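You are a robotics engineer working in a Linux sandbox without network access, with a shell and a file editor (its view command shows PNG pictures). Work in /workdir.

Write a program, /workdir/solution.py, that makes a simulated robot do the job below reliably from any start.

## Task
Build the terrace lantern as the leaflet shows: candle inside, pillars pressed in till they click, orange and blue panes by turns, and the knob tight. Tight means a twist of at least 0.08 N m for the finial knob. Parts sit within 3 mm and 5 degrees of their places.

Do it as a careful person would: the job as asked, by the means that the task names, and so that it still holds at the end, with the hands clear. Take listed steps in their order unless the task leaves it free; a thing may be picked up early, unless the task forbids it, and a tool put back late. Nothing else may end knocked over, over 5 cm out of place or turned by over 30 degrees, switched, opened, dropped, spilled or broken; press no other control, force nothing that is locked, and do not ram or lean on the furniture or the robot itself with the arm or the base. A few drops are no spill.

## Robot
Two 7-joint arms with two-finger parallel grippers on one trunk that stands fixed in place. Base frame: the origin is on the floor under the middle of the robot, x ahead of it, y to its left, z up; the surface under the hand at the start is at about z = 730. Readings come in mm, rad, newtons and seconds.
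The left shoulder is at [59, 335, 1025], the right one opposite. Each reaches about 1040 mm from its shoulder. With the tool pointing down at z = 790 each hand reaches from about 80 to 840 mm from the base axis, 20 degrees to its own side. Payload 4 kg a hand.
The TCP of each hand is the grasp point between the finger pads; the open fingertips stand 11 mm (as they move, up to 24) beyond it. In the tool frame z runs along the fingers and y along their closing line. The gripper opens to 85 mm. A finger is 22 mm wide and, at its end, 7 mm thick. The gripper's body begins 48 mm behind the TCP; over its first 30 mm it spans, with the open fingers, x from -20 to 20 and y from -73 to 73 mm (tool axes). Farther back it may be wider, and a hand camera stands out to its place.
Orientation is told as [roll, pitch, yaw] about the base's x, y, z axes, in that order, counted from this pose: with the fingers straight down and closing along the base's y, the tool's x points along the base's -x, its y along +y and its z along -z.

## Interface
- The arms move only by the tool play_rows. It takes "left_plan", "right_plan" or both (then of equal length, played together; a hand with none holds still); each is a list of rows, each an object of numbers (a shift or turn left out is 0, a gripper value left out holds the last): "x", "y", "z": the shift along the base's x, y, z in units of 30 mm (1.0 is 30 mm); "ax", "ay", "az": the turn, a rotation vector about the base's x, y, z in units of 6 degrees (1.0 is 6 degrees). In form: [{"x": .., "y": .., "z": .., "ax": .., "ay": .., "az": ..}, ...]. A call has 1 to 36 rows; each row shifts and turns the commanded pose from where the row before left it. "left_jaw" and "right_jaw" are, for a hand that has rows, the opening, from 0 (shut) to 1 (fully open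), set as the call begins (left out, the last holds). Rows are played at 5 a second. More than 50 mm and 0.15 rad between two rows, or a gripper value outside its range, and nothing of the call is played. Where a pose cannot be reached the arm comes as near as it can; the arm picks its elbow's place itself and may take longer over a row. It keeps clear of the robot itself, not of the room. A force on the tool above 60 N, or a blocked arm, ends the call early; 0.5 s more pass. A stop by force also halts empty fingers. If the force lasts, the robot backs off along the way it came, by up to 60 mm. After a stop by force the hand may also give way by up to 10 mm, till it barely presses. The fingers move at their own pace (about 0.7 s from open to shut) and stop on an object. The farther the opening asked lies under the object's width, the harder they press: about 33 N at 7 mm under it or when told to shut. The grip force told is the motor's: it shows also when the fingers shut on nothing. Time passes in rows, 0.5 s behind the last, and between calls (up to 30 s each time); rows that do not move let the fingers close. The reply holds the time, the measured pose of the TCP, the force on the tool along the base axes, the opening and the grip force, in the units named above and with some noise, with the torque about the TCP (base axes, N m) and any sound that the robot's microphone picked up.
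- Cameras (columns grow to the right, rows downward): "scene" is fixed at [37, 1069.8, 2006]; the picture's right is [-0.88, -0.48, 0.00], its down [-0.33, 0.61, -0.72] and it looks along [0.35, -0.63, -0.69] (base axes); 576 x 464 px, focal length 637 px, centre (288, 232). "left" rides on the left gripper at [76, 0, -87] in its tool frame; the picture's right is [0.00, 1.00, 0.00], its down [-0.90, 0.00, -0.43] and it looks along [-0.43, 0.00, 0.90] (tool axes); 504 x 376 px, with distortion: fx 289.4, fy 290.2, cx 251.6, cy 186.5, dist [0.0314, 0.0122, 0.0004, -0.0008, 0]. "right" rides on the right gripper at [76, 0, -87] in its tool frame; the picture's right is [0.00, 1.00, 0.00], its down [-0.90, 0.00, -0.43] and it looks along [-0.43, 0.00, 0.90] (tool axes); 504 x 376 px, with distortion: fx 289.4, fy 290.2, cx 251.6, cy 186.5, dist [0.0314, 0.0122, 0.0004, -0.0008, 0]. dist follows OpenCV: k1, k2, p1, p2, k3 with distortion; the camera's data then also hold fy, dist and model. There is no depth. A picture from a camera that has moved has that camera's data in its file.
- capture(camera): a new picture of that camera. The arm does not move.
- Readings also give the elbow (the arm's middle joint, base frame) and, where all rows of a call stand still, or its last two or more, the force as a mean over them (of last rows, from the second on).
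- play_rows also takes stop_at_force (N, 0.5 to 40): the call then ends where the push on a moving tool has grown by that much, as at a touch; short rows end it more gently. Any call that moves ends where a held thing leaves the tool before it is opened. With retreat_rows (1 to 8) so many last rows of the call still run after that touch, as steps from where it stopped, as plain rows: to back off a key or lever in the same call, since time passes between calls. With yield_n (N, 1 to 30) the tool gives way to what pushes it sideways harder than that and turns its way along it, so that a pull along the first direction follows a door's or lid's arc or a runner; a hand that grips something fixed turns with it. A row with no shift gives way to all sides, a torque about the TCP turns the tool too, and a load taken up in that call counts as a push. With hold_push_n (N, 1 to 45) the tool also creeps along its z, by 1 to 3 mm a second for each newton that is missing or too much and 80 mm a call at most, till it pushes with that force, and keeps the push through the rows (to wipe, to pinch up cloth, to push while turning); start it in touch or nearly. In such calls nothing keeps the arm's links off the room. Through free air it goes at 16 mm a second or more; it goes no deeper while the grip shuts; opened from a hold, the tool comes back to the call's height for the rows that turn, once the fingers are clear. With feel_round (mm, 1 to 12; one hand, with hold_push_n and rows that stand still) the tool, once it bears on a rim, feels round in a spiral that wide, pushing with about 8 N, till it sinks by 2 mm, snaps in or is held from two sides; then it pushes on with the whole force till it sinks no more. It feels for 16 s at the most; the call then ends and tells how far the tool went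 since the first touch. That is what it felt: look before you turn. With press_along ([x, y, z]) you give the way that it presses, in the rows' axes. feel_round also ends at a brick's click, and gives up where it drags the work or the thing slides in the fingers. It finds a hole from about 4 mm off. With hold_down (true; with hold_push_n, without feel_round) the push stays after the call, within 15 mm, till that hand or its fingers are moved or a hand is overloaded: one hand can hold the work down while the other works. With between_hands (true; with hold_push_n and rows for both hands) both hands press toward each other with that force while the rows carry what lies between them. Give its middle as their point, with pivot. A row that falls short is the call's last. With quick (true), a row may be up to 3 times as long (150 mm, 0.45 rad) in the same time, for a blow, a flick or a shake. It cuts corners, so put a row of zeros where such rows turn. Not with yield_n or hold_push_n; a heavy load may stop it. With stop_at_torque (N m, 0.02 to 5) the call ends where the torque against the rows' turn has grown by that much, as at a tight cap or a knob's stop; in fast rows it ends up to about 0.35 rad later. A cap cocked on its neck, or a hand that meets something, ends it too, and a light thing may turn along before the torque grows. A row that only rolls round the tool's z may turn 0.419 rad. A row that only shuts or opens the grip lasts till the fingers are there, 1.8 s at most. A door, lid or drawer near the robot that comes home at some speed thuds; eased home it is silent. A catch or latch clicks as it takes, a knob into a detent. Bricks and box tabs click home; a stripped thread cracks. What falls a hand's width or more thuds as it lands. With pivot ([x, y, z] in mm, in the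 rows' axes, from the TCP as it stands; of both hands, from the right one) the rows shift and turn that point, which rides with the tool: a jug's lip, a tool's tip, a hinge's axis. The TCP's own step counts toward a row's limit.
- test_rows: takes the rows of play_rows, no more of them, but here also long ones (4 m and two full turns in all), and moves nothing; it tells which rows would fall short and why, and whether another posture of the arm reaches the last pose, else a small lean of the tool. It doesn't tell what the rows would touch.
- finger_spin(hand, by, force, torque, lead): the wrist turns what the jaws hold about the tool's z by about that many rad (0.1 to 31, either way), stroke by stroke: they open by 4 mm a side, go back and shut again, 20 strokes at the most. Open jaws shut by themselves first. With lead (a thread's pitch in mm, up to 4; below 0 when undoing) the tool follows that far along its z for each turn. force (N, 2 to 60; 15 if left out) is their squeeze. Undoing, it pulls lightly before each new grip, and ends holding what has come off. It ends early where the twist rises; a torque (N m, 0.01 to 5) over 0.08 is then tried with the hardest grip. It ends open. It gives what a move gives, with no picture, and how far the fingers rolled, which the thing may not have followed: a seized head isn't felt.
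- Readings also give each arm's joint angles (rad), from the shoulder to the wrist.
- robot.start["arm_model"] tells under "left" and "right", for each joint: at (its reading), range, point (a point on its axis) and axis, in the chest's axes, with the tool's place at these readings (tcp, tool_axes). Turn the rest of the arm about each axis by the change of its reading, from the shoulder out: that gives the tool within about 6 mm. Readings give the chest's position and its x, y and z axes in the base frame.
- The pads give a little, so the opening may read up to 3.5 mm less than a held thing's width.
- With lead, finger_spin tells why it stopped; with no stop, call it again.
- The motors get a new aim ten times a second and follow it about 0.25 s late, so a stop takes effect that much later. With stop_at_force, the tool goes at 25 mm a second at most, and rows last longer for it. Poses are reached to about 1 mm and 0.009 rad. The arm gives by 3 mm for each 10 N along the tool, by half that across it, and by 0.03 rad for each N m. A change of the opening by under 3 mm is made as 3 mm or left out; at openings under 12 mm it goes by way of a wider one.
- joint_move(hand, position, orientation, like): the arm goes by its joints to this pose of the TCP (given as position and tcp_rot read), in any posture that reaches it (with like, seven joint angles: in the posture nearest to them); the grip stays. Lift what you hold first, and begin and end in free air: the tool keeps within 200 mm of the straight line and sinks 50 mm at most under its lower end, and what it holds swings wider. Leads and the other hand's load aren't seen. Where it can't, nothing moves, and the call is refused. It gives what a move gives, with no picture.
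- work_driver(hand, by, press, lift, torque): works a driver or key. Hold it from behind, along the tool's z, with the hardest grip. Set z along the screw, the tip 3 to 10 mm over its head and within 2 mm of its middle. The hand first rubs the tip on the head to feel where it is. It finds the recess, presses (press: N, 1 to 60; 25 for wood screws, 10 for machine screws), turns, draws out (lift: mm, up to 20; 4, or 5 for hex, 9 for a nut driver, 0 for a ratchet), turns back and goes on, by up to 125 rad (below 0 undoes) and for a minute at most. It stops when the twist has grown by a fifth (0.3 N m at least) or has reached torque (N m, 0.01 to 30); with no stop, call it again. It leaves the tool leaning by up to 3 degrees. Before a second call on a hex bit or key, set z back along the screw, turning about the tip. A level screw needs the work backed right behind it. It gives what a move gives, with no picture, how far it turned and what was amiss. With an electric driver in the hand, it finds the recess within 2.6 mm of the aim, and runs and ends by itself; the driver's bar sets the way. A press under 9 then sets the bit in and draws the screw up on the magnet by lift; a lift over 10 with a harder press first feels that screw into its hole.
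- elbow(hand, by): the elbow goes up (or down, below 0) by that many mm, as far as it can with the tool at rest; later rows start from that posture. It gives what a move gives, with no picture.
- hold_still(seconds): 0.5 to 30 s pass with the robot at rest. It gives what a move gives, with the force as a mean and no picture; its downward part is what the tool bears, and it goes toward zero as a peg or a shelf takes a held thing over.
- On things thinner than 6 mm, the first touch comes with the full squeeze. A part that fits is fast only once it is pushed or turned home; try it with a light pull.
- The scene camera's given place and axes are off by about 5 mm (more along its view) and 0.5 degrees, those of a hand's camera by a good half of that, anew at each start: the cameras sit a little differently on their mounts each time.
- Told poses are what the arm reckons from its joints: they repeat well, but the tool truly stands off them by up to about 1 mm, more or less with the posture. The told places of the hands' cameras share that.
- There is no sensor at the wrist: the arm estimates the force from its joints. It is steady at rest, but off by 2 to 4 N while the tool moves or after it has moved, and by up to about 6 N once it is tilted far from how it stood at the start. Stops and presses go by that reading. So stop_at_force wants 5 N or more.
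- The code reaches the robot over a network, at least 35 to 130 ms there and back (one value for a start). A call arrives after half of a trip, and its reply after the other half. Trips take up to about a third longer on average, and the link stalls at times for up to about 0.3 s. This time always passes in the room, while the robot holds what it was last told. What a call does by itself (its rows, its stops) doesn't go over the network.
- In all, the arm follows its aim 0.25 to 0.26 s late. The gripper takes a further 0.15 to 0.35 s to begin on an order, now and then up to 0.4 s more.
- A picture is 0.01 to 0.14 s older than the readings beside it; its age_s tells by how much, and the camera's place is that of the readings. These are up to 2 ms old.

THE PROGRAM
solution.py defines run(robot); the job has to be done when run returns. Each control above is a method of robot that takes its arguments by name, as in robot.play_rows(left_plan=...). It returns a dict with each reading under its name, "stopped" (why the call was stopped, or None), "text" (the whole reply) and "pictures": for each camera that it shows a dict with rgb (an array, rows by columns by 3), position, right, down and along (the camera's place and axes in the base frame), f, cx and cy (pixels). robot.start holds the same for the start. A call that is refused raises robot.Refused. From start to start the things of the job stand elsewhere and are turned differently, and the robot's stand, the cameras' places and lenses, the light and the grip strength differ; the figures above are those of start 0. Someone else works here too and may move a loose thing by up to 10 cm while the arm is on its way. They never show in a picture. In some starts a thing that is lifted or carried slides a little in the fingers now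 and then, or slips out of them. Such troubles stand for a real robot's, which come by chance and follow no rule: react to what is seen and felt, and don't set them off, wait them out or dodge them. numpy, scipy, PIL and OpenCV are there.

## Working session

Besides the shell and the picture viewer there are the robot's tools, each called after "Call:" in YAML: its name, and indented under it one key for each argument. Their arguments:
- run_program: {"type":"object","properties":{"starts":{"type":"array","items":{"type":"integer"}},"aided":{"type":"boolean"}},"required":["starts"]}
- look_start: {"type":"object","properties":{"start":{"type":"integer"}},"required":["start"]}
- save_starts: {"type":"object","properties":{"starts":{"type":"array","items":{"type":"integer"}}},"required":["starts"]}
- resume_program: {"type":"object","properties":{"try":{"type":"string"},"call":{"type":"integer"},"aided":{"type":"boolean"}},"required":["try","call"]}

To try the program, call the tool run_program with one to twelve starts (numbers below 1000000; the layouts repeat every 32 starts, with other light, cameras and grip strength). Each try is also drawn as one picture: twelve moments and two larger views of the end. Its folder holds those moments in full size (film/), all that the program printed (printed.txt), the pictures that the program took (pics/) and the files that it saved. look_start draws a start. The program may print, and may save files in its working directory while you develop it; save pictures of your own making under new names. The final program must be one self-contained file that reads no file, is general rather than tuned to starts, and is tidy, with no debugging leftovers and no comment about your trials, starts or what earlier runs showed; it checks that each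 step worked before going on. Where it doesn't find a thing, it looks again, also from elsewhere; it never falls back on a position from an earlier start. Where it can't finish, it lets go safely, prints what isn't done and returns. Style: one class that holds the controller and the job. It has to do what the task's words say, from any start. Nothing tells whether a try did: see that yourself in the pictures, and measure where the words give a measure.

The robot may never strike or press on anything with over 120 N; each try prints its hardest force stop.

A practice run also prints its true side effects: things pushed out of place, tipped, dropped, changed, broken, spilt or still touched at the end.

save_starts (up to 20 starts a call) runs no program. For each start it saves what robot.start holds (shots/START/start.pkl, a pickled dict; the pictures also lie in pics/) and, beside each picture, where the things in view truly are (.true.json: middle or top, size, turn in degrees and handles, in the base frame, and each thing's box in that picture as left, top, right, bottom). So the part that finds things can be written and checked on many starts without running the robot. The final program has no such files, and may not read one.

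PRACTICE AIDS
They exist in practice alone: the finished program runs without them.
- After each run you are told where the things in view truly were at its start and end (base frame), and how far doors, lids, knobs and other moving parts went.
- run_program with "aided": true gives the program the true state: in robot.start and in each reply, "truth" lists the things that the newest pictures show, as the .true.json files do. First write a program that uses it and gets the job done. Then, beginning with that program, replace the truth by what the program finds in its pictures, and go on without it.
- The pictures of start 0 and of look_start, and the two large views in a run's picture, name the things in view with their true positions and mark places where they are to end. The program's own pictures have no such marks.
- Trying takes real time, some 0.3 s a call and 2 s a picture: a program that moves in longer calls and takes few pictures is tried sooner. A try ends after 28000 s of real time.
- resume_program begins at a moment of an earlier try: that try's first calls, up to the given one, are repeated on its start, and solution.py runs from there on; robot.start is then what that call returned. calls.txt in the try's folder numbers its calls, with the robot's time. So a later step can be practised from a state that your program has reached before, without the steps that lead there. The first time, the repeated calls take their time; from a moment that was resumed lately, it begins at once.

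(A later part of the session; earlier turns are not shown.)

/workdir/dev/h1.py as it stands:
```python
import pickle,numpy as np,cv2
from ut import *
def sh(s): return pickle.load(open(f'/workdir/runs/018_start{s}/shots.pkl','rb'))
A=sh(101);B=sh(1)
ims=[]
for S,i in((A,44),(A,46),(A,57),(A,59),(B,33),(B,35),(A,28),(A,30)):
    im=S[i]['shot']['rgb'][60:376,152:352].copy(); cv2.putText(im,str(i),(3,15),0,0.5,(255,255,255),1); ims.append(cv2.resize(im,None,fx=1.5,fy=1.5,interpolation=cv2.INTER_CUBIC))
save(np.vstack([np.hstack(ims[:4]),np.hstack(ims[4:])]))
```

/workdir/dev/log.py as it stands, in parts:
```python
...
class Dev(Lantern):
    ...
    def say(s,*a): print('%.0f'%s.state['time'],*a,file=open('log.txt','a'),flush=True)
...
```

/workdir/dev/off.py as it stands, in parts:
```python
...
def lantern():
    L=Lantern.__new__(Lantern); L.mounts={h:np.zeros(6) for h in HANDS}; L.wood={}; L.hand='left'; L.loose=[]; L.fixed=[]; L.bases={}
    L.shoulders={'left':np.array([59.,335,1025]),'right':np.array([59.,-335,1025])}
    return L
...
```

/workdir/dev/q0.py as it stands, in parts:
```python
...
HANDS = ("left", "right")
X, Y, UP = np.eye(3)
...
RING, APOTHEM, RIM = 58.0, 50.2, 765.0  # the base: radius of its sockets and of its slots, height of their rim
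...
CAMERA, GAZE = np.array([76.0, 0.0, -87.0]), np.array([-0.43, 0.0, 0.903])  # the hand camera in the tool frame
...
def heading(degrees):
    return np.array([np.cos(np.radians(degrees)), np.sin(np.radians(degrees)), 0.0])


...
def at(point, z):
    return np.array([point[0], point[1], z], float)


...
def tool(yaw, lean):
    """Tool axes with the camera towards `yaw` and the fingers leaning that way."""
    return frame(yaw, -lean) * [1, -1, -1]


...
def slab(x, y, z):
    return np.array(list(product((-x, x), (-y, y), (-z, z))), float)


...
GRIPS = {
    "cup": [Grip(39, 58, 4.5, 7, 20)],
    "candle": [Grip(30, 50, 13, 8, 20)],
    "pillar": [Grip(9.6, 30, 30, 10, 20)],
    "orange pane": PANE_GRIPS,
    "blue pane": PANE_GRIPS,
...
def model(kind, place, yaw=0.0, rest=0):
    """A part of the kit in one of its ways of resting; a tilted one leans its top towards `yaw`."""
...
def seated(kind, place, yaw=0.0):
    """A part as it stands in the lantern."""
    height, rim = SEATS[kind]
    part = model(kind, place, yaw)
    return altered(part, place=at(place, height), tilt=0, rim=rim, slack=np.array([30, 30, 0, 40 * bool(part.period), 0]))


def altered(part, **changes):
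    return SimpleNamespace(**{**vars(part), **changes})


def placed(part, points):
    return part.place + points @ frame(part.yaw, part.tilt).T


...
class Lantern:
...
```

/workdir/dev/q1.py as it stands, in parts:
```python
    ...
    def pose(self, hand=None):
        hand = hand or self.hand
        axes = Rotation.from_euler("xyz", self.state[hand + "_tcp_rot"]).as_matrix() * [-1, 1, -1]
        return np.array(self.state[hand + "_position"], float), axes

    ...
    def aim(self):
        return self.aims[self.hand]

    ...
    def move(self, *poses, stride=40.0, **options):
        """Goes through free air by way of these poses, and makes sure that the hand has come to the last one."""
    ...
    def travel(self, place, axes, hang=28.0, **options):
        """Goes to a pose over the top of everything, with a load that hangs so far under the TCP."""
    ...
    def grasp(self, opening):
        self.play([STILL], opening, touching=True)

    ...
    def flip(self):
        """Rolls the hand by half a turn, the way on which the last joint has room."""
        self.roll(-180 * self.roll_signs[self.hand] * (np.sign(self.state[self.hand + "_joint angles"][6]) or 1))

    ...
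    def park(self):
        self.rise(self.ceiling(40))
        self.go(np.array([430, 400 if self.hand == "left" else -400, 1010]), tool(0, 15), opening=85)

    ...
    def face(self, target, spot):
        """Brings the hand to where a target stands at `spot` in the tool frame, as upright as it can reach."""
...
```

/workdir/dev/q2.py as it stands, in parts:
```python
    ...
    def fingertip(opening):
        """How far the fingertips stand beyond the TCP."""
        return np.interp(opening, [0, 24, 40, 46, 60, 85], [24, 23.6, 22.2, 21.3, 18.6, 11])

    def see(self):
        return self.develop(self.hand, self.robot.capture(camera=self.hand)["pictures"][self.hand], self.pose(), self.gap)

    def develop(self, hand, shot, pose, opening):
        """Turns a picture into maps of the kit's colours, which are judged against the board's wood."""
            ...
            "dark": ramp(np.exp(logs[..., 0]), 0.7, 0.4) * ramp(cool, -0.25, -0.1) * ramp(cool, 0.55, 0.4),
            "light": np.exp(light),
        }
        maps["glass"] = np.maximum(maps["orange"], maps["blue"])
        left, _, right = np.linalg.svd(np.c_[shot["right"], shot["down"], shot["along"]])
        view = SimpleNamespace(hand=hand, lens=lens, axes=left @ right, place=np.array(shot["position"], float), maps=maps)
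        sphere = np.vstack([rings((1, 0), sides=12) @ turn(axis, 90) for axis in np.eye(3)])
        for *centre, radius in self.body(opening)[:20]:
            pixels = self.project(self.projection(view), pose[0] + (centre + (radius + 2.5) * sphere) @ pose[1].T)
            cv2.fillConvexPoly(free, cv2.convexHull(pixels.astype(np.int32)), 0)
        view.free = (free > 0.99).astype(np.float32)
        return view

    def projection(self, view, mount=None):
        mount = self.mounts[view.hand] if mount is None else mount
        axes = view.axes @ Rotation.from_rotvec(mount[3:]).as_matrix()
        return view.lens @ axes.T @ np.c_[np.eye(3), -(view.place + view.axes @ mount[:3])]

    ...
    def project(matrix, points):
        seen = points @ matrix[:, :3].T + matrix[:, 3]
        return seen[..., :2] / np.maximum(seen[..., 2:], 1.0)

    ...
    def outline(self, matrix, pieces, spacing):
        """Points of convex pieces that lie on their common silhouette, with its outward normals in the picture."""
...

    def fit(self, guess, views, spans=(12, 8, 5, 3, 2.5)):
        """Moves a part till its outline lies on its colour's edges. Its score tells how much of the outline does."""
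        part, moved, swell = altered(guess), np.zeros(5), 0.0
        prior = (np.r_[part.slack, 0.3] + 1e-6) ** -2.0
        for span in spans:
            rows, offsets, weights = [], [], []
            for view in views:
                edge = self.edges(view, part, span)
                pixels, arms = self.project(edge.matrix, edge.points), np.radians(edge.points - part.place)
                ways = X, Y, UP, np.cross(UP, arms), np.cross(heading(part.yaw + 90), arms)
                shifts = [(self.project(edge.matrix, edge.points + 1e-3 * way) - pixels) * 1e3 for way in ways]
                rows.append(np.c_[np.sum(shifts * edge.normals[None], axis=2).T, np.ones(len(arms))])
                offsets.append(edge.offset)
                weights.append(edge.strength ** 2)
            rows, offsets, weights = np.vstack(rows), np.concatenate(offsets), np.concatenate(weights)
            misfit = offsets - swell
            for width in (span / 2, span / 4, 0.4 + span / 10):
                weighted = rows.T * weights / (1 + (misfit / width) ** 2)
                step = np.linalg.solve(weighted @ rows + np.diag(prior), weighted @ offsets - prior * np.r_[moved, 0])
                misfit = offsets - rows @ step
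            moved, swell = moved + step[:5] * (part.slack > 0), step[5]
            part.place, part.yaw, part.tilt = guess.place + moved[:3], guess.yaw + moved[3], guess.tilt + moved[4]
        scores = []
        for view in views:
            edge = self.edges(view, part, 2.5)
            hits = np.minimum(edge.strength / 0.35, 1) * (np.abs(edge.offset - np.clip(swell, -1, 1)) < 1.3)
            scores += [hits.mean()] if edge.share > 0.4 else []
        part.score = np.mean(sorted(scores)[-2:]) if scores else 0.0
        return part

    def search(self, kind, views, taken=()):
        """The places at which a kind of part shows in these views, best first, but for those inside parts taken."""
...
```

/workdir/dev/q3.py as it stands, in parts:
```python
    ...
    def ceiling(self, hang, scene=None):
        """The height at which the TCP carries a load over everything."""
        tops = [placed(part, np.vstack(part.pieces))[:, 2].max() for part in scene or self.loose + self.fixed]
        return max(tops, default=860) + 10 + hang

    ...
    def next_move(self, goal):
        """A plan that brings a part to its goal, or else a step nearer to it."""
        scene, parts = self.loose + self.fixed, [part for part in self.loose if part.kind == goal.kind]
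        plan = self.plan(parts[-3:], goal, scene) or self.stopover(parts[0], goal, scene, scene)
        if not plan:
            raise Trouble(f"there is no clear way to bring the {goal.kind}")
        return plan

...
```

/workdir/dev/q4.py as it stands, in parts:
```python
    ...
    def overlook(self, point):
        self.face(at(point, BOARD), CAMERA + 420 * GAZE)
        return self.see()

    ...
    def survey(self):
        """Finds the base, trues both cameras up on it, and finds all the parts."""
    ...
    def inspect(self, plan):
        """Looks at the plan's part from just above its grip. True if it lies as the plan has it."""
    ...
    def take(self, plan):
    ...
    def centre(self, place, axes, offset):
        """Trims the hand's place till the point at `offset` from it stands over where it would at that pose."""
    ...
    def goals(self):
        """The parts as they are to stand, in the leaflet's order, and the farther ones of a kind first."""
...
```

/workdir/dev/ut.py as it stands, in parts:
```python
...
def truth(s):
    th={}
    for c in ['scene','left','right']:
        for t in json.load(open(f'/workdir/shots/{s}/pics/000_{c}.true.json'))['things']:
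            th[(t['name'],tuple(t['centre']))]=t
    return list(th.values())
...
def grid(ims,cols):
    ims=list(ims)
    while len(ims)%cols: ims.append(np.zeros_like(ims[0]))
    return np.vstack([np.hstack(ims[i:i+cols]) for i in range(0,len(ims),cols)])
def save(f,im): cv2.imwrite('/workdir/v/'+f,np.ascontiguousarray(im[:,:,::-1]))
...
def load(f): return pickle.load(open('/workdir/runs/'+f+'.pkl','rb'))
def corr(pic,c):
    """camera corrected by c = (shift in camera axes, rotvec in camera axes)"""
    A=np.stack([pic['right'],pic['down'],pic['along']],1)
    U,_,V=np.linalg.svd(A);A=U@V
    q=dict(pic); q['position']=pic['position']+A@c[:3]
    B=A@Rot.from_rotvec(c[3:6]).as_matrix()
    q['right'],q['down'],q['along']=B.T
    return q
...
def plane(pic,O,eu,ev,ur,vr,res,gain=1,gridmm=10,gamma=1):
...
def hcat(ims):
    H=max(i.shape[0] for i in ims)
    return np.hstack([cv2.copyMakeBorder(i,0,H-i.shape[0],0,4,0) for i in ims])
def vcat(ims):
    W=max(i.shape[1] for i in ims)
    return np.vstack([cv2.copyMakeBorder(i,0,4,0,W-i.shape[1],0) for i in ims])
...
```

View /workdir/v/a.png

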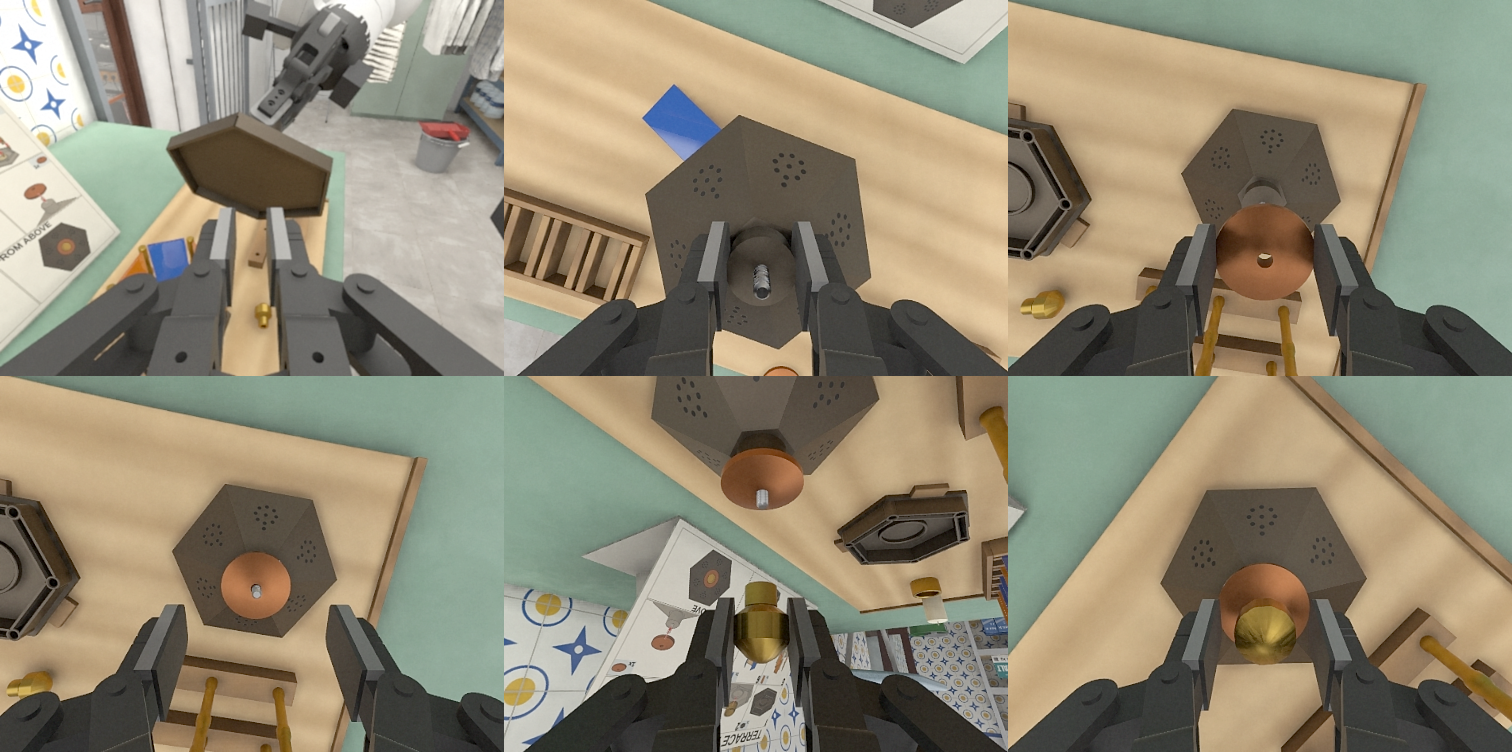

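```bash
cd /workdir/dev && sed -i "s/^save(np/save('a.png',np/" h1.py && python h1.py
```

```text
(no output)
```

View /workdir/v/a.png

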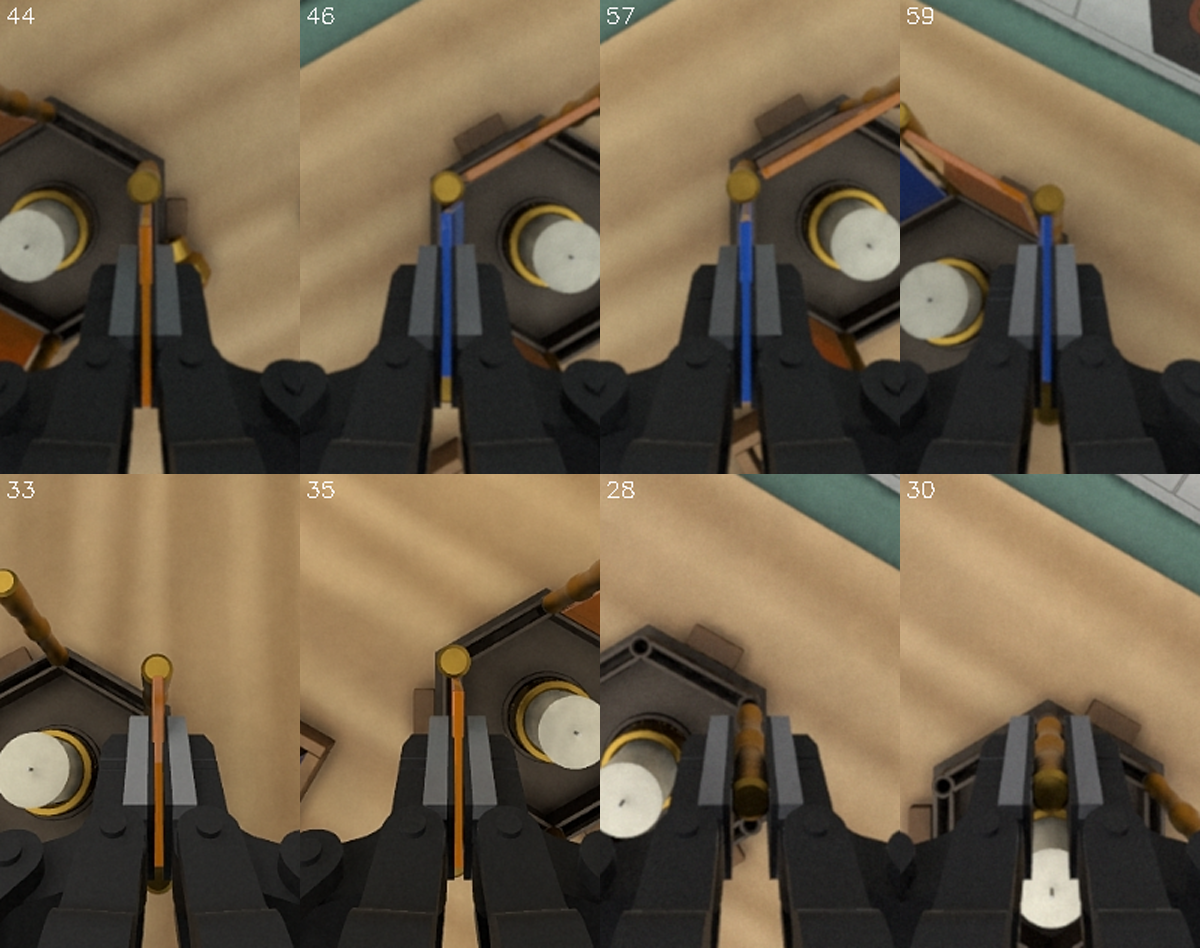

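```bash
cd /workdir/dev && sed -n 9,40p off.py; cat > h2.py <<'E'
from off import *
def sh(s,r='018'): return pickle.load(open(f'/workdir/runs/{r}_start{s}/shots.pkl','rb'))
def vw(L,S,i):
    d=S[i]
    for j in range(i):
        if S[j]['hand']==d['hand'] and j<16: L.develop(S[j]['hand'],S[j]['shot'],S[j]['pose'],S[j]['gap']) if j in(0,7,14) else 0
    L.mounts[d['hand']]=d['mount']; v=L.develop(d['hand'],d['shot'],d['pose'],d['gap'])
    s=d['shot']; v.rgb=cv2.undistort(s['rgb'],v.lens,np.array(s['dist'],float)); v.pose=d['pose']; v.gap=d['gap']; return v
def show(L,v,parts,k=3,box=None,m=None):
    im=v.rgb.copy() if m is None else (np.dstack([v.maps[m]*(0.4+0.6*v.free)]*3)*255).astype(np.uint8)
    im=cv2.resize(im,None,fx=k,fy=k,interpolation=cv2.INTER_CUBIC); M=L.projection(v); allp=[]
    for p,c in zip(parts,[(0,255,0),(255,0,255),(0,255,255),(255,255,0)]*9):
        P,_=L.outline(M,[placed(p,x) for x in p.pieces],4); uv=(L.project(M,P)+0.5)*k; allp.append(uv)
        for u in uv: cv2.circle(im,(int(u[0]),int(u[1])),1,c,-1)
    c=np.vstack(allp).mean(0).astype(int); w,h=box or (150,220)
    im=cv2.copyMakeBorder(im,h,h,w,w,0); return im[c[1]:c[1]+2*h,c[0]:c[0]+2*w]
if __name__=='__main__':
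    ims=[]
    for s,i,pl in((1,36,(589,242)),(109,40,(639,292)),(101,43,(589,292))):
        L=lantern(); v=vw(L,sh(s),i); g=model('orange pane',pl,90); 
        best=max((L.fit(model('orange pane',(pl[0],pl[1]+dy),90),[v],(8,5,3,2.5)) for dy in(-38,0,38)),key=lambda p:p.score-0.01*abs((p.place-v.pose[0])[1])); print(best.place,best.yaw,best.score)
        g=model('orange pane',(pl[0],best.place[1]),90)
        ims+=[show(L,v,[g,best],box=(110,220)),show(L,v,[g,best],m='orange',box=(110,220))]
    save('a.png',np.hstack(ims))
E
python h2.py
```

```text
    return L
def views(L,d,names=None):
    V={}
    for n,p in d['pics'].items():
        if names and n not in names: continue
        v=L.develop(p['hand'],p,(np.array(p['read'][p['hand']+'_position']),Rot.from_euler('xyz',p['read'][p['hand']+'_tcp_rot']).as_matrix()@R0),p['read'][p['hand']+'_finger_gap']); v.rgb=cv2.undistort(p['rgb'],v.lens,np.array(p['dist'],float)); v.name=n; V[n]=v
    return V
def draw(L,v,parts,sc=1,crop=None,img=None):
    im=v.rgb.copy() if img is None else cv2.cvtColor((255*np.clip(v.maps[img],0,1)).astype(np.uint8),cv2.COLOR_GRAY2RGB)
    im[v.free<0.5]=(im[v.free<0.5]*0.6+np.array([0,0,60])).astype(np.uint8)
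    M=L.projection(v); o=np.zeros(2)
    if crop:
        c=L.project(M,parts[0].place); o=np.round(c-crop).astype(int); im=cv2.getRectSubPix(im,(2*crop+1,2*crop+1),tuple(map(float,o+crop)))
    im=cv2.resize(im,None,fx=sc,fy=sc,interpolation=cv2.INTER_CUBIC)
    for p in parts:
        pts,_=L.outline(M,[placed(p,q) for q in p.pieces],2.5)
        for u in ((L.project(M,pts)-o+0.5)*sc-0.5): cv2.circle(im,tuple(np.round(u).astype(int)),0 if sc<2 else 1,(0,255,0),-1)
    return np.ascontiguousarray(im[::-1,::-1])

def calib(s,d):
    L=lantern(); L.bases={}
    for h in HANDS:
        vs=list(views(L,d,[h+'_survey']+[h+'_cal%d'%i for i in range(6)]).values())[1:]
        L.hand=h; L.bases[h]=L.calibrate(L.fit(model('base',d['origin']+[694,-10,0]),vs[:1]),vs)
    return L
[589.4056246  279.53546427 797.        ] 90.12340074984554 0.9041675901559405
[637.94758609 330.18886767 797.        ] 89.95308077093237 0.888745887369982
[589.42549839 291.31836093 797.        ] 91.05116638511502 0.8389998198323285
```

View /workdir/v/a.png

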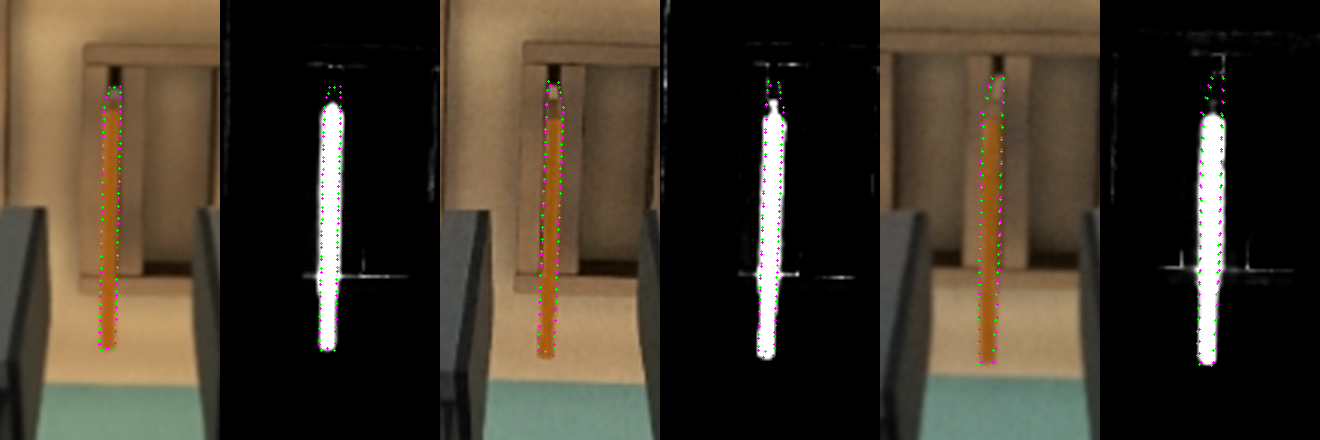

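```bash
cd /workdir/dev && python - <<'E'
s=open('q2.py').read()
s=s.replace('''            pixels = self.project(self.projection(view), pose[0] + (centre + (radius + 2.5) * sphere) @ pose[1].T)
''','''            ball = centre + (radius + 2.5) * sphere
            ball[:, 1] = np.clip(ball[:, 1], *np.sort(np.sign(centre[1]) * np.array([opening / 2, 99])))
            pixels = self.project(self.projection(view), pose[0] + ball @ pose[1].T)
''').replace("cv2.fillConvexPoly(free, cv2.convexHull(pixels.astype(np.int32)), 0)","cv2.fillConvexPoly(free, cv2.convexHull(np.round(pixels).astype(np.int32)), 0)")
s=s.replace("def fit(self, guess, views, spans=(12, 8, 5, 3, 2.5)):","def fit(self, guess, views, spans=(12, 8, 5, 3, 2.5), share=0.4):").replace("if edge.share > 0.4","if edge.share > share")
open('q2.py','w').write(s)
E
cat > h3.py <<'E'
from h2 import *
import re,sys
K={'cup':'cup','cand':'candle','pill':'pillar','oran':'orange pane','blue':'blue pane','roof':'roof','cowl':'cowl','knob':'knob'}
def cases():
  for s in (1,20,100,101,109,123):
    S=sh(s); L=lantern()
    for ln in open(f'/workdir/runs/018_start{s}/log.txt'):
        m=re.search(r' (~?)(cup|cand|pill|oran|blue|roof|cowl|knob)(E?) [lr](\S+)/(\S+)>(\S+)/(\S+) #(\d+).* held\[(.*?)\].*true\[(.*?)\] (?:RIM|in|end)',ln)
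        if not m or m[1]: continue
        kind=K[m[2]]; grip=GRIPS[kind][len(m[3])]; i=int(m[8])+1+(kind in('cowl','knob')); h=np.array(m[9].split(),float)
        held=np.array([grip.inset-11+h[0],0,Lantern.fingertip(grip.width)-grip.inset+h[1]])
        tr=np.array(eval(m[10])[0]) if m[10] else np.full(3,np.nan)
        v=vw(L,S,i); P,R=v.pose
        part=altered(seated(kind,P,float(m[6])+90*(not m[3])*('pane' in kind)+(30 if kind=='roof' else 0)),place=P+R@held-grip.height*UP)
        if kind=='roof': part.yaw=0
        yield s,i,L,v,part,tr,float(m[6]),float(m[7]),bool(m[3])
if __name__=='__main__':
  out={}
  for s,i,L,v,part,tr,yaw,lean,E in cases():
    g=altered(part,slack=np.array([1.5,1.5,12,0,0]))
    if 'pane' in part.kind and not E: g.pieces=[slab(1.5,23,0.3)+51.7*UP]
    f=L.fit(g,[v],(22,12,6,3,2.5),0); d=f.place-g.place
    out.setdefault(part.kind[-4:]+'E'*E,[]).append('%d#%d L%.0f z%.1f/%.1f x%.1f/%.1f s%.2f'%(s,i,lean,d[2],tr[2],d@heading(yaw),tr@heading(yaw),f.score))
  for k,o in out.items(): print(k); print(' | '.join(o))
E
python h3.py
```

```text
cup
1#17 L20 z-3.3/-0.3 x-1.0/0.8 s0.81 | 20#18 L20 z-1.9/0.0 x-1.4/-1.8 s0.86 | 100#17 L20 z-3.2/-0.1 x-2.1/-1.9 s0.78 | 101#19 L20 z-3.0/-1.8 x-1.6/-1.1 s0.78 | 101#21 L20 z-2.8/-1.7 x-2.0/-1.1 s0.82 | 101#23 L20 z-2.6/0.5 x-1.4/-0.3 s0.72 | 109#21 L20 z-2.6/0.2 x-1.0/2.2 s0.79 | 123#19 L20 z-3.2/-0.8 x-2.2/-0.2 s0.76
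ndle
1#19 L20 z-4.0/-1.6 x-0.3/1.0 s0.88 | 20#20 L20 z-3.0/0.1 x-0.4/-0.8 s0.81 | 100#19 L20 z-3.1/0.4 x-1.1/-1.4 s0.94 | 101#25 L20 z-2.6/0.4 x-0.8/0.4 s0.80 | 109#23 L20 z-2.4/0.7 x-0.5/2.1 s0.81 | 123#21 L20 z-2.9/-0.5 x-0.4/0.8 s0.84
llar
1#21 L25 z3.4/-0.3 x0.8/-0.5 s0.65 | 1#23 L20 z3.2/0.0 x1.6/-0.0 s0.82 | 1#25 L20 z1.9/-0.1 x1.3/-0.7 s0.86 | 1#27 L20 z1.7/-0.3 x1.3/0.2 s0.88 | 1#29 L25 z2.6/0.2 x0.9/-0.1 s0.93 | 1#31 L20 z1.7/-0.6 x1.7/1.0 s0.95 | 20#24 L30 z6.9/0.1 x1.0/-1.6 s0.80 | 20#26 L30 z8.9/0.2 x1.3/-0.8 s0.86 | 20#28 L25 z5.1/0.5 x1.7/-0.8 s0.87 | 20#30 L20 z1.3/0.2 x1.4/-1.4 s0.78 | 20#32 L25 z2.5/-0.2 x1.0/-1.5 s0.72 | 20#34 L30 z3.6/0.1 x0.9/-0.7 s1.00 | 100#21 L20 z2.5/-0.5 x1.7/-1.6 s0.68 | 100#23 L20 z2.2/0.3 x2.0/-1.5 s0.67 | 100#25 L20 z3.4/-0.4 x2.2/-1.5 s0.86 | 100#27 L20 z3.2/0.2 x1.7/-2.6 s0.90 | 100#29 L20 z1.3/-0.3 x1.0/-2.0 s0.95 | 100#31 L20 z2.7/-0.3 x1.4/-1.6 s0.86 | 101#28 L20 z3.5/0.4 x1.5/-0.2 s0.88 | 101#30 L25 z8.1/-1.5 x2.4/0.5 s0.57 | 101#32 L20 z4.3/-0.1 x1.7/-0.4 s0.90 | 101#34 L20 z1.6/0.3 x1.5/0.1 s0.78 | 101#36 L20 z4.6/-0.1 x1.7/-0.5 s0.93 | 101#38 L20 z1.6/-0.4 x1.4/-0.1 s1.00 | 109#27 L25 z1.7/0.0 x1.2/1.7 s0.73 | 109#29 L25 z10.1/-0.2 x0.8/2.0 s0.42 | 109#31 L20 z2.3/-0.3 x1.8/2.1 s0.78 | 109#33 L25 z4.5/-0.4 x1.3/1.8 s0.93 | 109#35 L25 z2.4/0.2 x0.9/2.0 s1.00 | 109#37 L20 z2.2/0.1 x1.5/0.2 s0.94 | 123#23 L25 z3.9/0.2 x1.1/0.7 s0.85 | 123#25 L20 z1.7/0.1 x1.3/0.2 s0.86 | 123#27 L20 z0.3/-0.2 x1.3/0.6 s0.95 | 123#29 L16 z0.6/-0.5 x1.2/0.3 s0.69 | 123#31 L20 z2.4/-0.1 x1.4/0.6 s0.95 | 123#33 L20 z2.5/-0.3 x1.4/1.1 s0.90
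pane
1#33 L40 z-2.2/-0.3 x-0.3/-0.2 s0.83 | 1#35 L25 z-4.5/-4.7 x-0.7/0.8 s0.84 | 1#37 L20 z-3.0/0.2 x4.0/4.0 s1.00 | 20#38 L25 z-1.3/-0.1 x-0.9/-2.4 s0.94 | 20#40 L25 z-1.5/0.4 x-1.2/-1.4 s0.94 | 20#42 L25 z1.4/0.5 x0.0/-1.2 s0.95 | 20#44 L40 z-2.5/-0.3 x-0.2/-0.4 s1.00 | 20#46 L45 z-2.5/0.5 x0.3/-0.1 s1.00 | 100#33 L40 z-1.9/-0.3 x-0.1/-1.3 s0.60 | 100#35 L25 z5.7/-0.6 x2.4/-2.2 s0.73 | 100#37 L25 z1.4/0.4 x0.7/-1.7 s0.58 | 100#39 L30 z-0.4/0.2 x-0.7/-2.3 s0.58 | 100#41 L30 z-0.8/-0.5 x-0.4/-2.1 s0.63 | 100#43 L30 z-0.5/0.2 x-0.5/-1.2 s0.58 | 101#40 L40 z-2.3/0.0 x0.9/0.7 s0.62 | 101#42 L20 z-0.3/-0.6 x-1.1/-1.5 s0.90 | 101#44 L20 z-0.9/0.3 x-0.6/0.2 s0.69 | 101#46 L25 z-15.2/-14.1 x0.1/0.4 s0.52 | 101#57 L20 z-0.3/0.1 x-0.2/0.4 s0.53 | 101#59 L40 z-17.7/-17.6 x0.3/-0.5 s0.61 | 109#41 L20 z-2.6/-0.3 x3.7/5.7 s1.00 | 109#43 L20 z-1.0/0.1 x-0.6/0.4 s0.78 | 109#45 L20 z-1.6/0.5 x-0.2/0.5 s0.81 | 109#47 L20 z-1.5/0.5 x-1.3/1.4 s0.85 | 109#49 L25 z2.2/0.0 x0.6/0.7 s0.63 | 109#51 L35 z-1.8/0.3 x0.2/-0.3 s0.83 | 109#53 L25 z1.9/-0.3 x0.7/1.2 s0.65 | 123#35 L35 z-4.1/-2.7 x0.5/0.1 s0.77 | 123#37 L25 z-0.1/0.4 x-0.1/1.4 s0.94
paneE
20#36 L35 z-21.9/0.3 x-1.8/-1.0 s0.84 | 109#39 L35 z-2.0/0.3 x-1.3/-0.5 s0.84
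roof
20#48 L35 z0.9/-0.3 x0.2/-0.7 s1.00 | 100#45 L20 z1.2/-0.4 x-0.2/-0.3 s0.97 | 109#55 L20 z1.4/0.0 x-0.0/0.5 s1.00
cowl
20#53 L25 z1.5/-0.1 x0.3/-1.1 s1.00 | 100#50 L12 z-1.0/0.4 x0.1/-0.9 s1.00 | 109#58 L20 z1.4/0.4 x0.2/1.3 s1.00
knob
20#56 L-40 z-0.8/nan x-4.6/nan s0.84 | 100#53 L-40 z-1.3/nan x-4.5/nan s0.81 | 109#61 L-40 z-4.5/-3.4 x-3.6/-2.1 s0.86
```

```bash
cd /workdir/dev; cat > x1.py <<'E'

class Exp(Dev):
    def run(s):
        try:
            for s.hand in reversed(HANDS):
                s.flip()
                if s.hand=='right': s.park()
            s.survey(); G=s.goals(); b=s.bases['left'].place
            for g,xy in ((G[0],(-10,150)),(G[1],(-120,-60)),(G[7],(-130,40)),(G[9],(-110,-130))):
                p=s.next_move(g); s.inspect(p); s.take(p)
                s.travel(at(b+[*xy,0],0),s.aim[1],p.hang) if 0 else s.move((at(b+[*xy,0],s.ceiling(p.hang)),tool(*p.last)))
                s.grasp(p.grip.opening); s.loose=[o for o in s.loose if o is not p.part]
                s.robot.hold_still(seconds=2)
                s.overlook(b+[*xy,0]); T=s.truth.get('things',[]) if isinstance(s.truth,dict) else s.truth
                T=[t for t in T if g.kind.split()[-1] in t['name'].split()[-1] and (t['tilt']>20 or 'p'!=g.kind.split()[-1][0])]
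                s.say(g.kind,len(s.shots)-1,T)
                if T:
                    c=np.array(T[0]['centre'],float)
                    for d in (250,150): s.face(c,CAMERA+d*GAZE); s.see()
            s.park()
        finally: pickle.dump(s.shots,open('shots.pkl','wb'))
def run(robot):
    Exp(robot).run()
E
cat q0.py q1.py q2.py q3.py q4.py log.py x1.py > ../solution.py
```

```text
(no output)
```

Call:
run_program:
  starts: [100,20]
  aided: true

```text
start 100: the program crashed; ended at 143 s after 100 calls; force stops 4, the hardest at 84 N; side effects: lantern pillar3 on the floor; lantern pane5 is still touched; picture: runs/019_start100/film.png
truly, at the start (base frame, mm): candle cup middle [520.0, 31.0, 756.0], turned 83.0 degrees; candle middle [699.0, 215.0, 770.0], turned -90.0 degrees; orange glass pane middle [589.0, 230.0, 797.0], turned 0.0 degrees; blue glass pane middle [589.0, 154.0, 797.0], turned 0.0 degrees; orange glass pane middle [589.0, 192.0, 797.0], turned 0.0 degrees; blue glass pane middle [589.0, 116.0, 797.0], turned 0.0 degrees; orange glass pane middle [589.0, 78.0, 797.0], turned 0.0 degrees; blue glass pane middle [589.0, 40.0, 797.0], turned 0.0 degrees; lantern roof middle [734.0, -275.0, 786.0], turned -90.0 degrees; copper cowl middle [510.0, -161.0, 745.0], turned 51.0 degrees; lantern pillar middle [564.0, -195.0, 799.0], turned -90.0 degrees; lantern pillar middle [564.0, -255.0, 799.0], turned -90.0 degrees; lantern pillar middle [564.0, -315.0, 799.0], turned -90.0 degrees; lantern pillar middle [624.0, -195.0, 799.0], turned -90.0 degrees; lantern pillar middle [624.0, -255.0, 799.0], turned -90.0 degrees; lantern pillar middle [624.0, -315.0, 799.0], turned -90.0 degrees
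truly, at the end (base frame, mm): candle cup middle [695.0, 82.0, 756.0], turned 98.0 degrees; candle middle [596.0, -183.0, 760.0], turned 170.0 degrees; orange glass pane middle [589.0, 230.0, 797.0], turned 0.0 degrees; blue glass pane middle [589.0, 154.0, 797.0], turned 0.0 degrees; orange glass pane middle [589.0, 192.0, 797.0], turned 0.0 degrees; blue glass pane middle [589.0, 115.0, 797.0], turned 0.0 degrees; orange glass pane middle [589.0, 78.0, 797.0], turned 0.0 degrees; blue glass pane middle [590.0, 38.0, 797.0], turned 0.0 degrees; lantern roof middle [734.0, -275.0, 786.0], turned -90.0 degrees; copper cowl middle [510.0, -161.0, 745.0], turned 51.0 degrees; lantern pillar middle [564.0, -195.0, 799.0], turned -92.0 degrees; lantern pillar middle [564.0, -255.0, 799.0], turned -90.0 degrees; lantern pillar middle [564.0, -315.0, 799.0], turned -90.0 degrees; lantern pillar middle [712.0, -53.0, 5.0], turned 79.0 degrees; lantern pillar middle [624.0, -255.0, 799.0], turned -90.0 degrees; lantern pillar middle [624.0, -315.0, 799.0], turned -90.0 degrees
Traceback (most recent call last):
  File "solution.py", line 1039, in run
    Exp(robot).run()
    ~~~~~~~~~~~~~~^^
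  File "solution.py", line 1035, in run
    for d in (250,150): s.face(c,CAMERA+d*GAZE); s.see()
                        ~~~~~~^^^^^^^^^^^^^^^^^
  File "solution.py", line 289, in face
    self.travel(place, axes, opening=85)
    ~~~~~~~~~~~^^^^^^^^^^^^^^^^^^^^^^^^^
  File "solution.py", line 236, in travel
    self.move((place, axes), **options)
    ~~~~~~~~~^^^^^^^^^^^^^^^^^^^^^^^^^^
  File "solution.py", line 219, in move
    raise Trouble("the hand does not get to its place")
<run_path>.Trouble: the hand does not get to its place

start 20: the program ran to its end; ended at 174 s after 121 calls; force stops 0; side effects: none; picture: runs/019_start20/film.png
truly, at the start (base frame, mm): candle cup middle [620.0, 347.0, 756.0], turned 79.0 degrees; candle middle [799.0, 365.0, 770.0], turned -90.0 degrees; orange glass pane middle [689.0, 380.0, 797.0], turned 0.0 degrees; blue glass pane middle [689.0, 304.0, 797.0], turned 0.0 degrees; orange glass pane middle [689.0, 342.0, 797.0], turned 0.0 degrees; blue glass pane middle [689.0, 266.0, 797.0], turned 0.0 degrees; orange glass pane middle [689.0, 228.0, 797.0], turned 0.0 degrees; blue glass pane middle [689.0, 190.0, 797.0], turned 0.0 degrees; lantern roof middle [871.0, -112.0, 786.0], turned -76.0 degrees; copper cowl middle [614.0, 150.0, 747.0], turned -17.0 degrees; lantern pillar middle [664.0, -45.0, 799.0], turned -90.0 degrees; lantern pillar middle [664.0, -105.0, 799.0], turned -90.0 degrees; lantern pillar middle [664.0, -165.0, 799.0], turned -90.0 degrees; lantern pillar middle [724.0, -45.0, 799.0], turned -90.0 degrees; lantern pillar middle [724.0, -105.0, 799.0], turned -90.0 degrees; lantern pillar middle [724.0, -165.0, 799.0], turned -90.0 degrees
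truly, at the end (base frame, mm): candle cup middle [786.0, 215.0, 756.0], turned 83.0 degrees; candle middle [675.0, 28.0, 770.0], turned -105.0 degrees; orange glass pane middle [762.0, -8.0, 746.0], turned 89.0 degrees; blue glass pane middle [689.0, 304.0, 797.0], turned 0.0 degrees; orange glass pane middle [689.0, 342.0, 797.0], turned 0.0 degrees; blue glass pane middle [689.0, 266.0, 797.0], turned 0.0 degrees; orange glass pane middle [689.0, 228.0, 797.0], turned 0.0 degrees; blue glass pane middle [689.0, 190.0, 797.0], turned 0.0 degrees; lantern roof middle [871.0, -112.0, 786.0], turned -76.0 degrees; copper cowl middle [614.0, 150.0, 747.0], turned -17.0 degrees; lantern pillar middle [664.0, -45.0, 799.0], turned -90.0 degrees; lantern pillar middle [664.0, -105.0, 799.0], turned -90.0 degrees; lantern pillar middle [664.0, -165.0, 799.0], turned -90.0 degrees; lantern pillar middle [683.0, 73.0, 750.0], turned -164.0 degrees; lantern pillar middle [724.0, -105.0, 799.0], turned -90.0 degrees; lantern pillar middle [724.0, -165.0, 799.0], turned -90.0 degrees
```

```bash
cd /workdir/dev; tail -n 12 ../runs/019_start100/log.txt | cut -c1-260; tail -n 5 ../runs/019_start20/log.txt | cut -c1-300; cat > h4.py <<'E'
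from h2 import *
S=sh(20,'019'); A=sh(100,'019'); print(len(S),len(A))
ims=[S[i]['shot']['rgb'] for i in (-7,-6,-5,-3,-1)]+[A[22]['shot']['rgb']]
save('a.png',grid(ims,3))
E
python h4.py
```

```text
8   flip q-0.4,0.1,1.4,2.4 q1.4,-0.7,1.6,0.0
24 base left [694.9 -60.5 755. ] -0.04 [-6.6  1.6  0.9]
45 base right [694.6 -60.  755. ] -0.04 [ 0.4 -2.2  2.3]
50 found roof(735,-275,y0,t0,s0.98) cup(521,31,y0,t0,s1.00) cand(699,214,y0,t0,s0.88) cowl(512,-161,y182,t33,s1.00) knob(578,-96,y256,t90,s1.00) ppppppbobboo 0.66
73     ! r [685.7  89.9 892.2] ['heard: thud']
77 cup 17 [{'name': 'candle cup', 'centre': [695.0, 82.0, 756.0], 'size': [40.0, 40.0, 22.0], 'yaw': 98.0, 'tilt': 0, 'foot_top_z': [745.0, 767.0]}]
110 candle 21 [{'name': 'candle', 'centre': [595.0, -183.0, 760.0], 'size': [30.0, 30.0, 50.0], 'yaw': 170.0, 'tilt': 90, 'foot_top_z': [742.0, 778.0]}]
135 pillar 25 [{'name': 'lantern pillar', 'centre': [712.0, -53.0, 5.0], 'size': [10.0, 10.0, 103.0], 'yaw': 79.0, 'tilt': 90, 'foot_top_z': [-2.0, 12.0]}]
139     ! l [628.7  -5.7 836.1] ['stopped in row 4 (left hand): the force on the tool passed its limit at 73 N (the readings are from after the ']
140     ! l [632.6  -7.2 834.3] ['stopped in row 4 (left hand): the force on the tool passed its limit at 78 N (the readings are from after the ']
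142     ! l [632.7  -6.6 831.6] ['stopped in row 4 (left hand): the force on the tool passed its limit at 84 N (the readings are from after the ']
143     ! l [635.   -6.5 831.9] ['stopped in row 4 (left hand): the force on the tool passed its limit at 73 N (the readings are from after the ']
114 candle 22 [{'name': 'candle', 'centre': [675.0, 28.0, 770.0], 'size': [30.0, 30.0, 50.0], 'yaw': -105.0, 'tilt': 0, 'foot_top_z': [745.0, 795.0]}]
132     ! l [664.5 129.2 956.8] ['heard: thud']
136 pillar 26 [{'name': 'lantern pillar', 'centre': [683.0, 73.0, 750.0], 'size': [10.0, 10.0, 103.0], 'yaw': -164.0, 'tilt': 90, 'foot_top_z': [745.0, 755.0]}]
159     ! l [684.6 -40.1 966. ] ['heard: thud']
164 orange pane 30 [{'name': 'orange glass pane', 'centre': [762.0, -8.0, 746.0], 'size': [46.0, 3.0, 104.0], 'yaw': 89.0, 'tilt': 90, 'foot_top_z': [745.0, 748.0]}]
33 26
```

View /workdir/v/a.png

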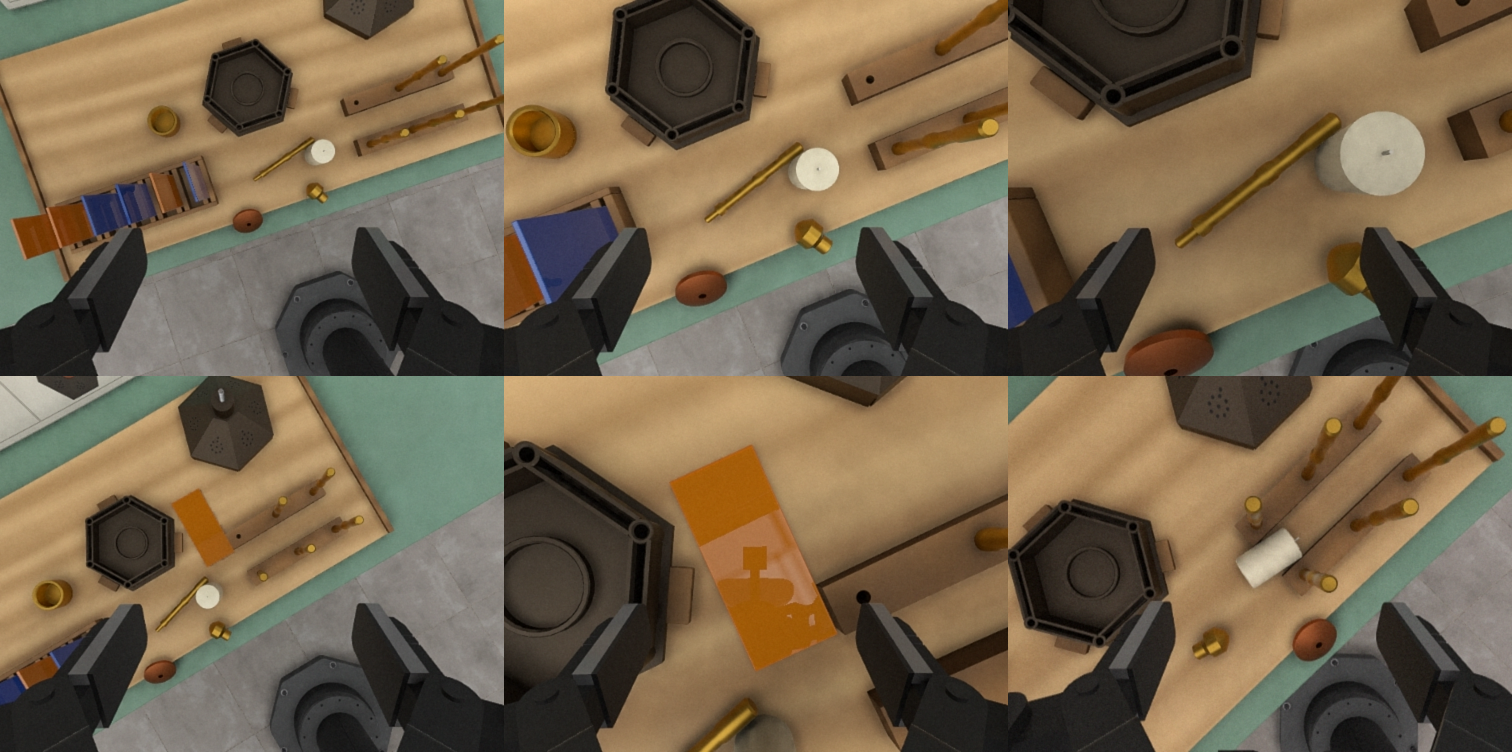

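```bash
cd /workdir/dev && cat > h5.py <<'E'
from h2 import *
S=sh(20,'019'); d=S[28]; p=corr(d['shot'],d['mount'])
e=heading(-164+90); 
best=None
for yaw in (-164,-74,106,16):
    im=plane(p,[683,73,749.8],heading(yaw),heading(yaw+90),(-60,60),(-12,12),0.1,gain=1.3)
    sc=(im[110:130,:,0].astype(float)-im[110:130,:,2]).mean()
    if best is None or sc>best[0]: best=sc,yaw,im
print(best[1])
A=sh(100,'019'); d=A[23]; p=corr(d['shot'],d['mount'])
c=plane(p,[595,-183,760],heading(170),heading(260),(-40,40),(-22,22),0.15)
K=sh(109); L=lantern(); 
from h3 import cases
ks=[show(L,v,[part],k=4,box=(160,200)) for s,i,L,v,part,tr,yaw,lean,E in cases() if part.kind=='knob']
save('a.png',vcat([best[2],hcat([c]+ks[:2])]))
E
python h5.py
```

```text
-74
```

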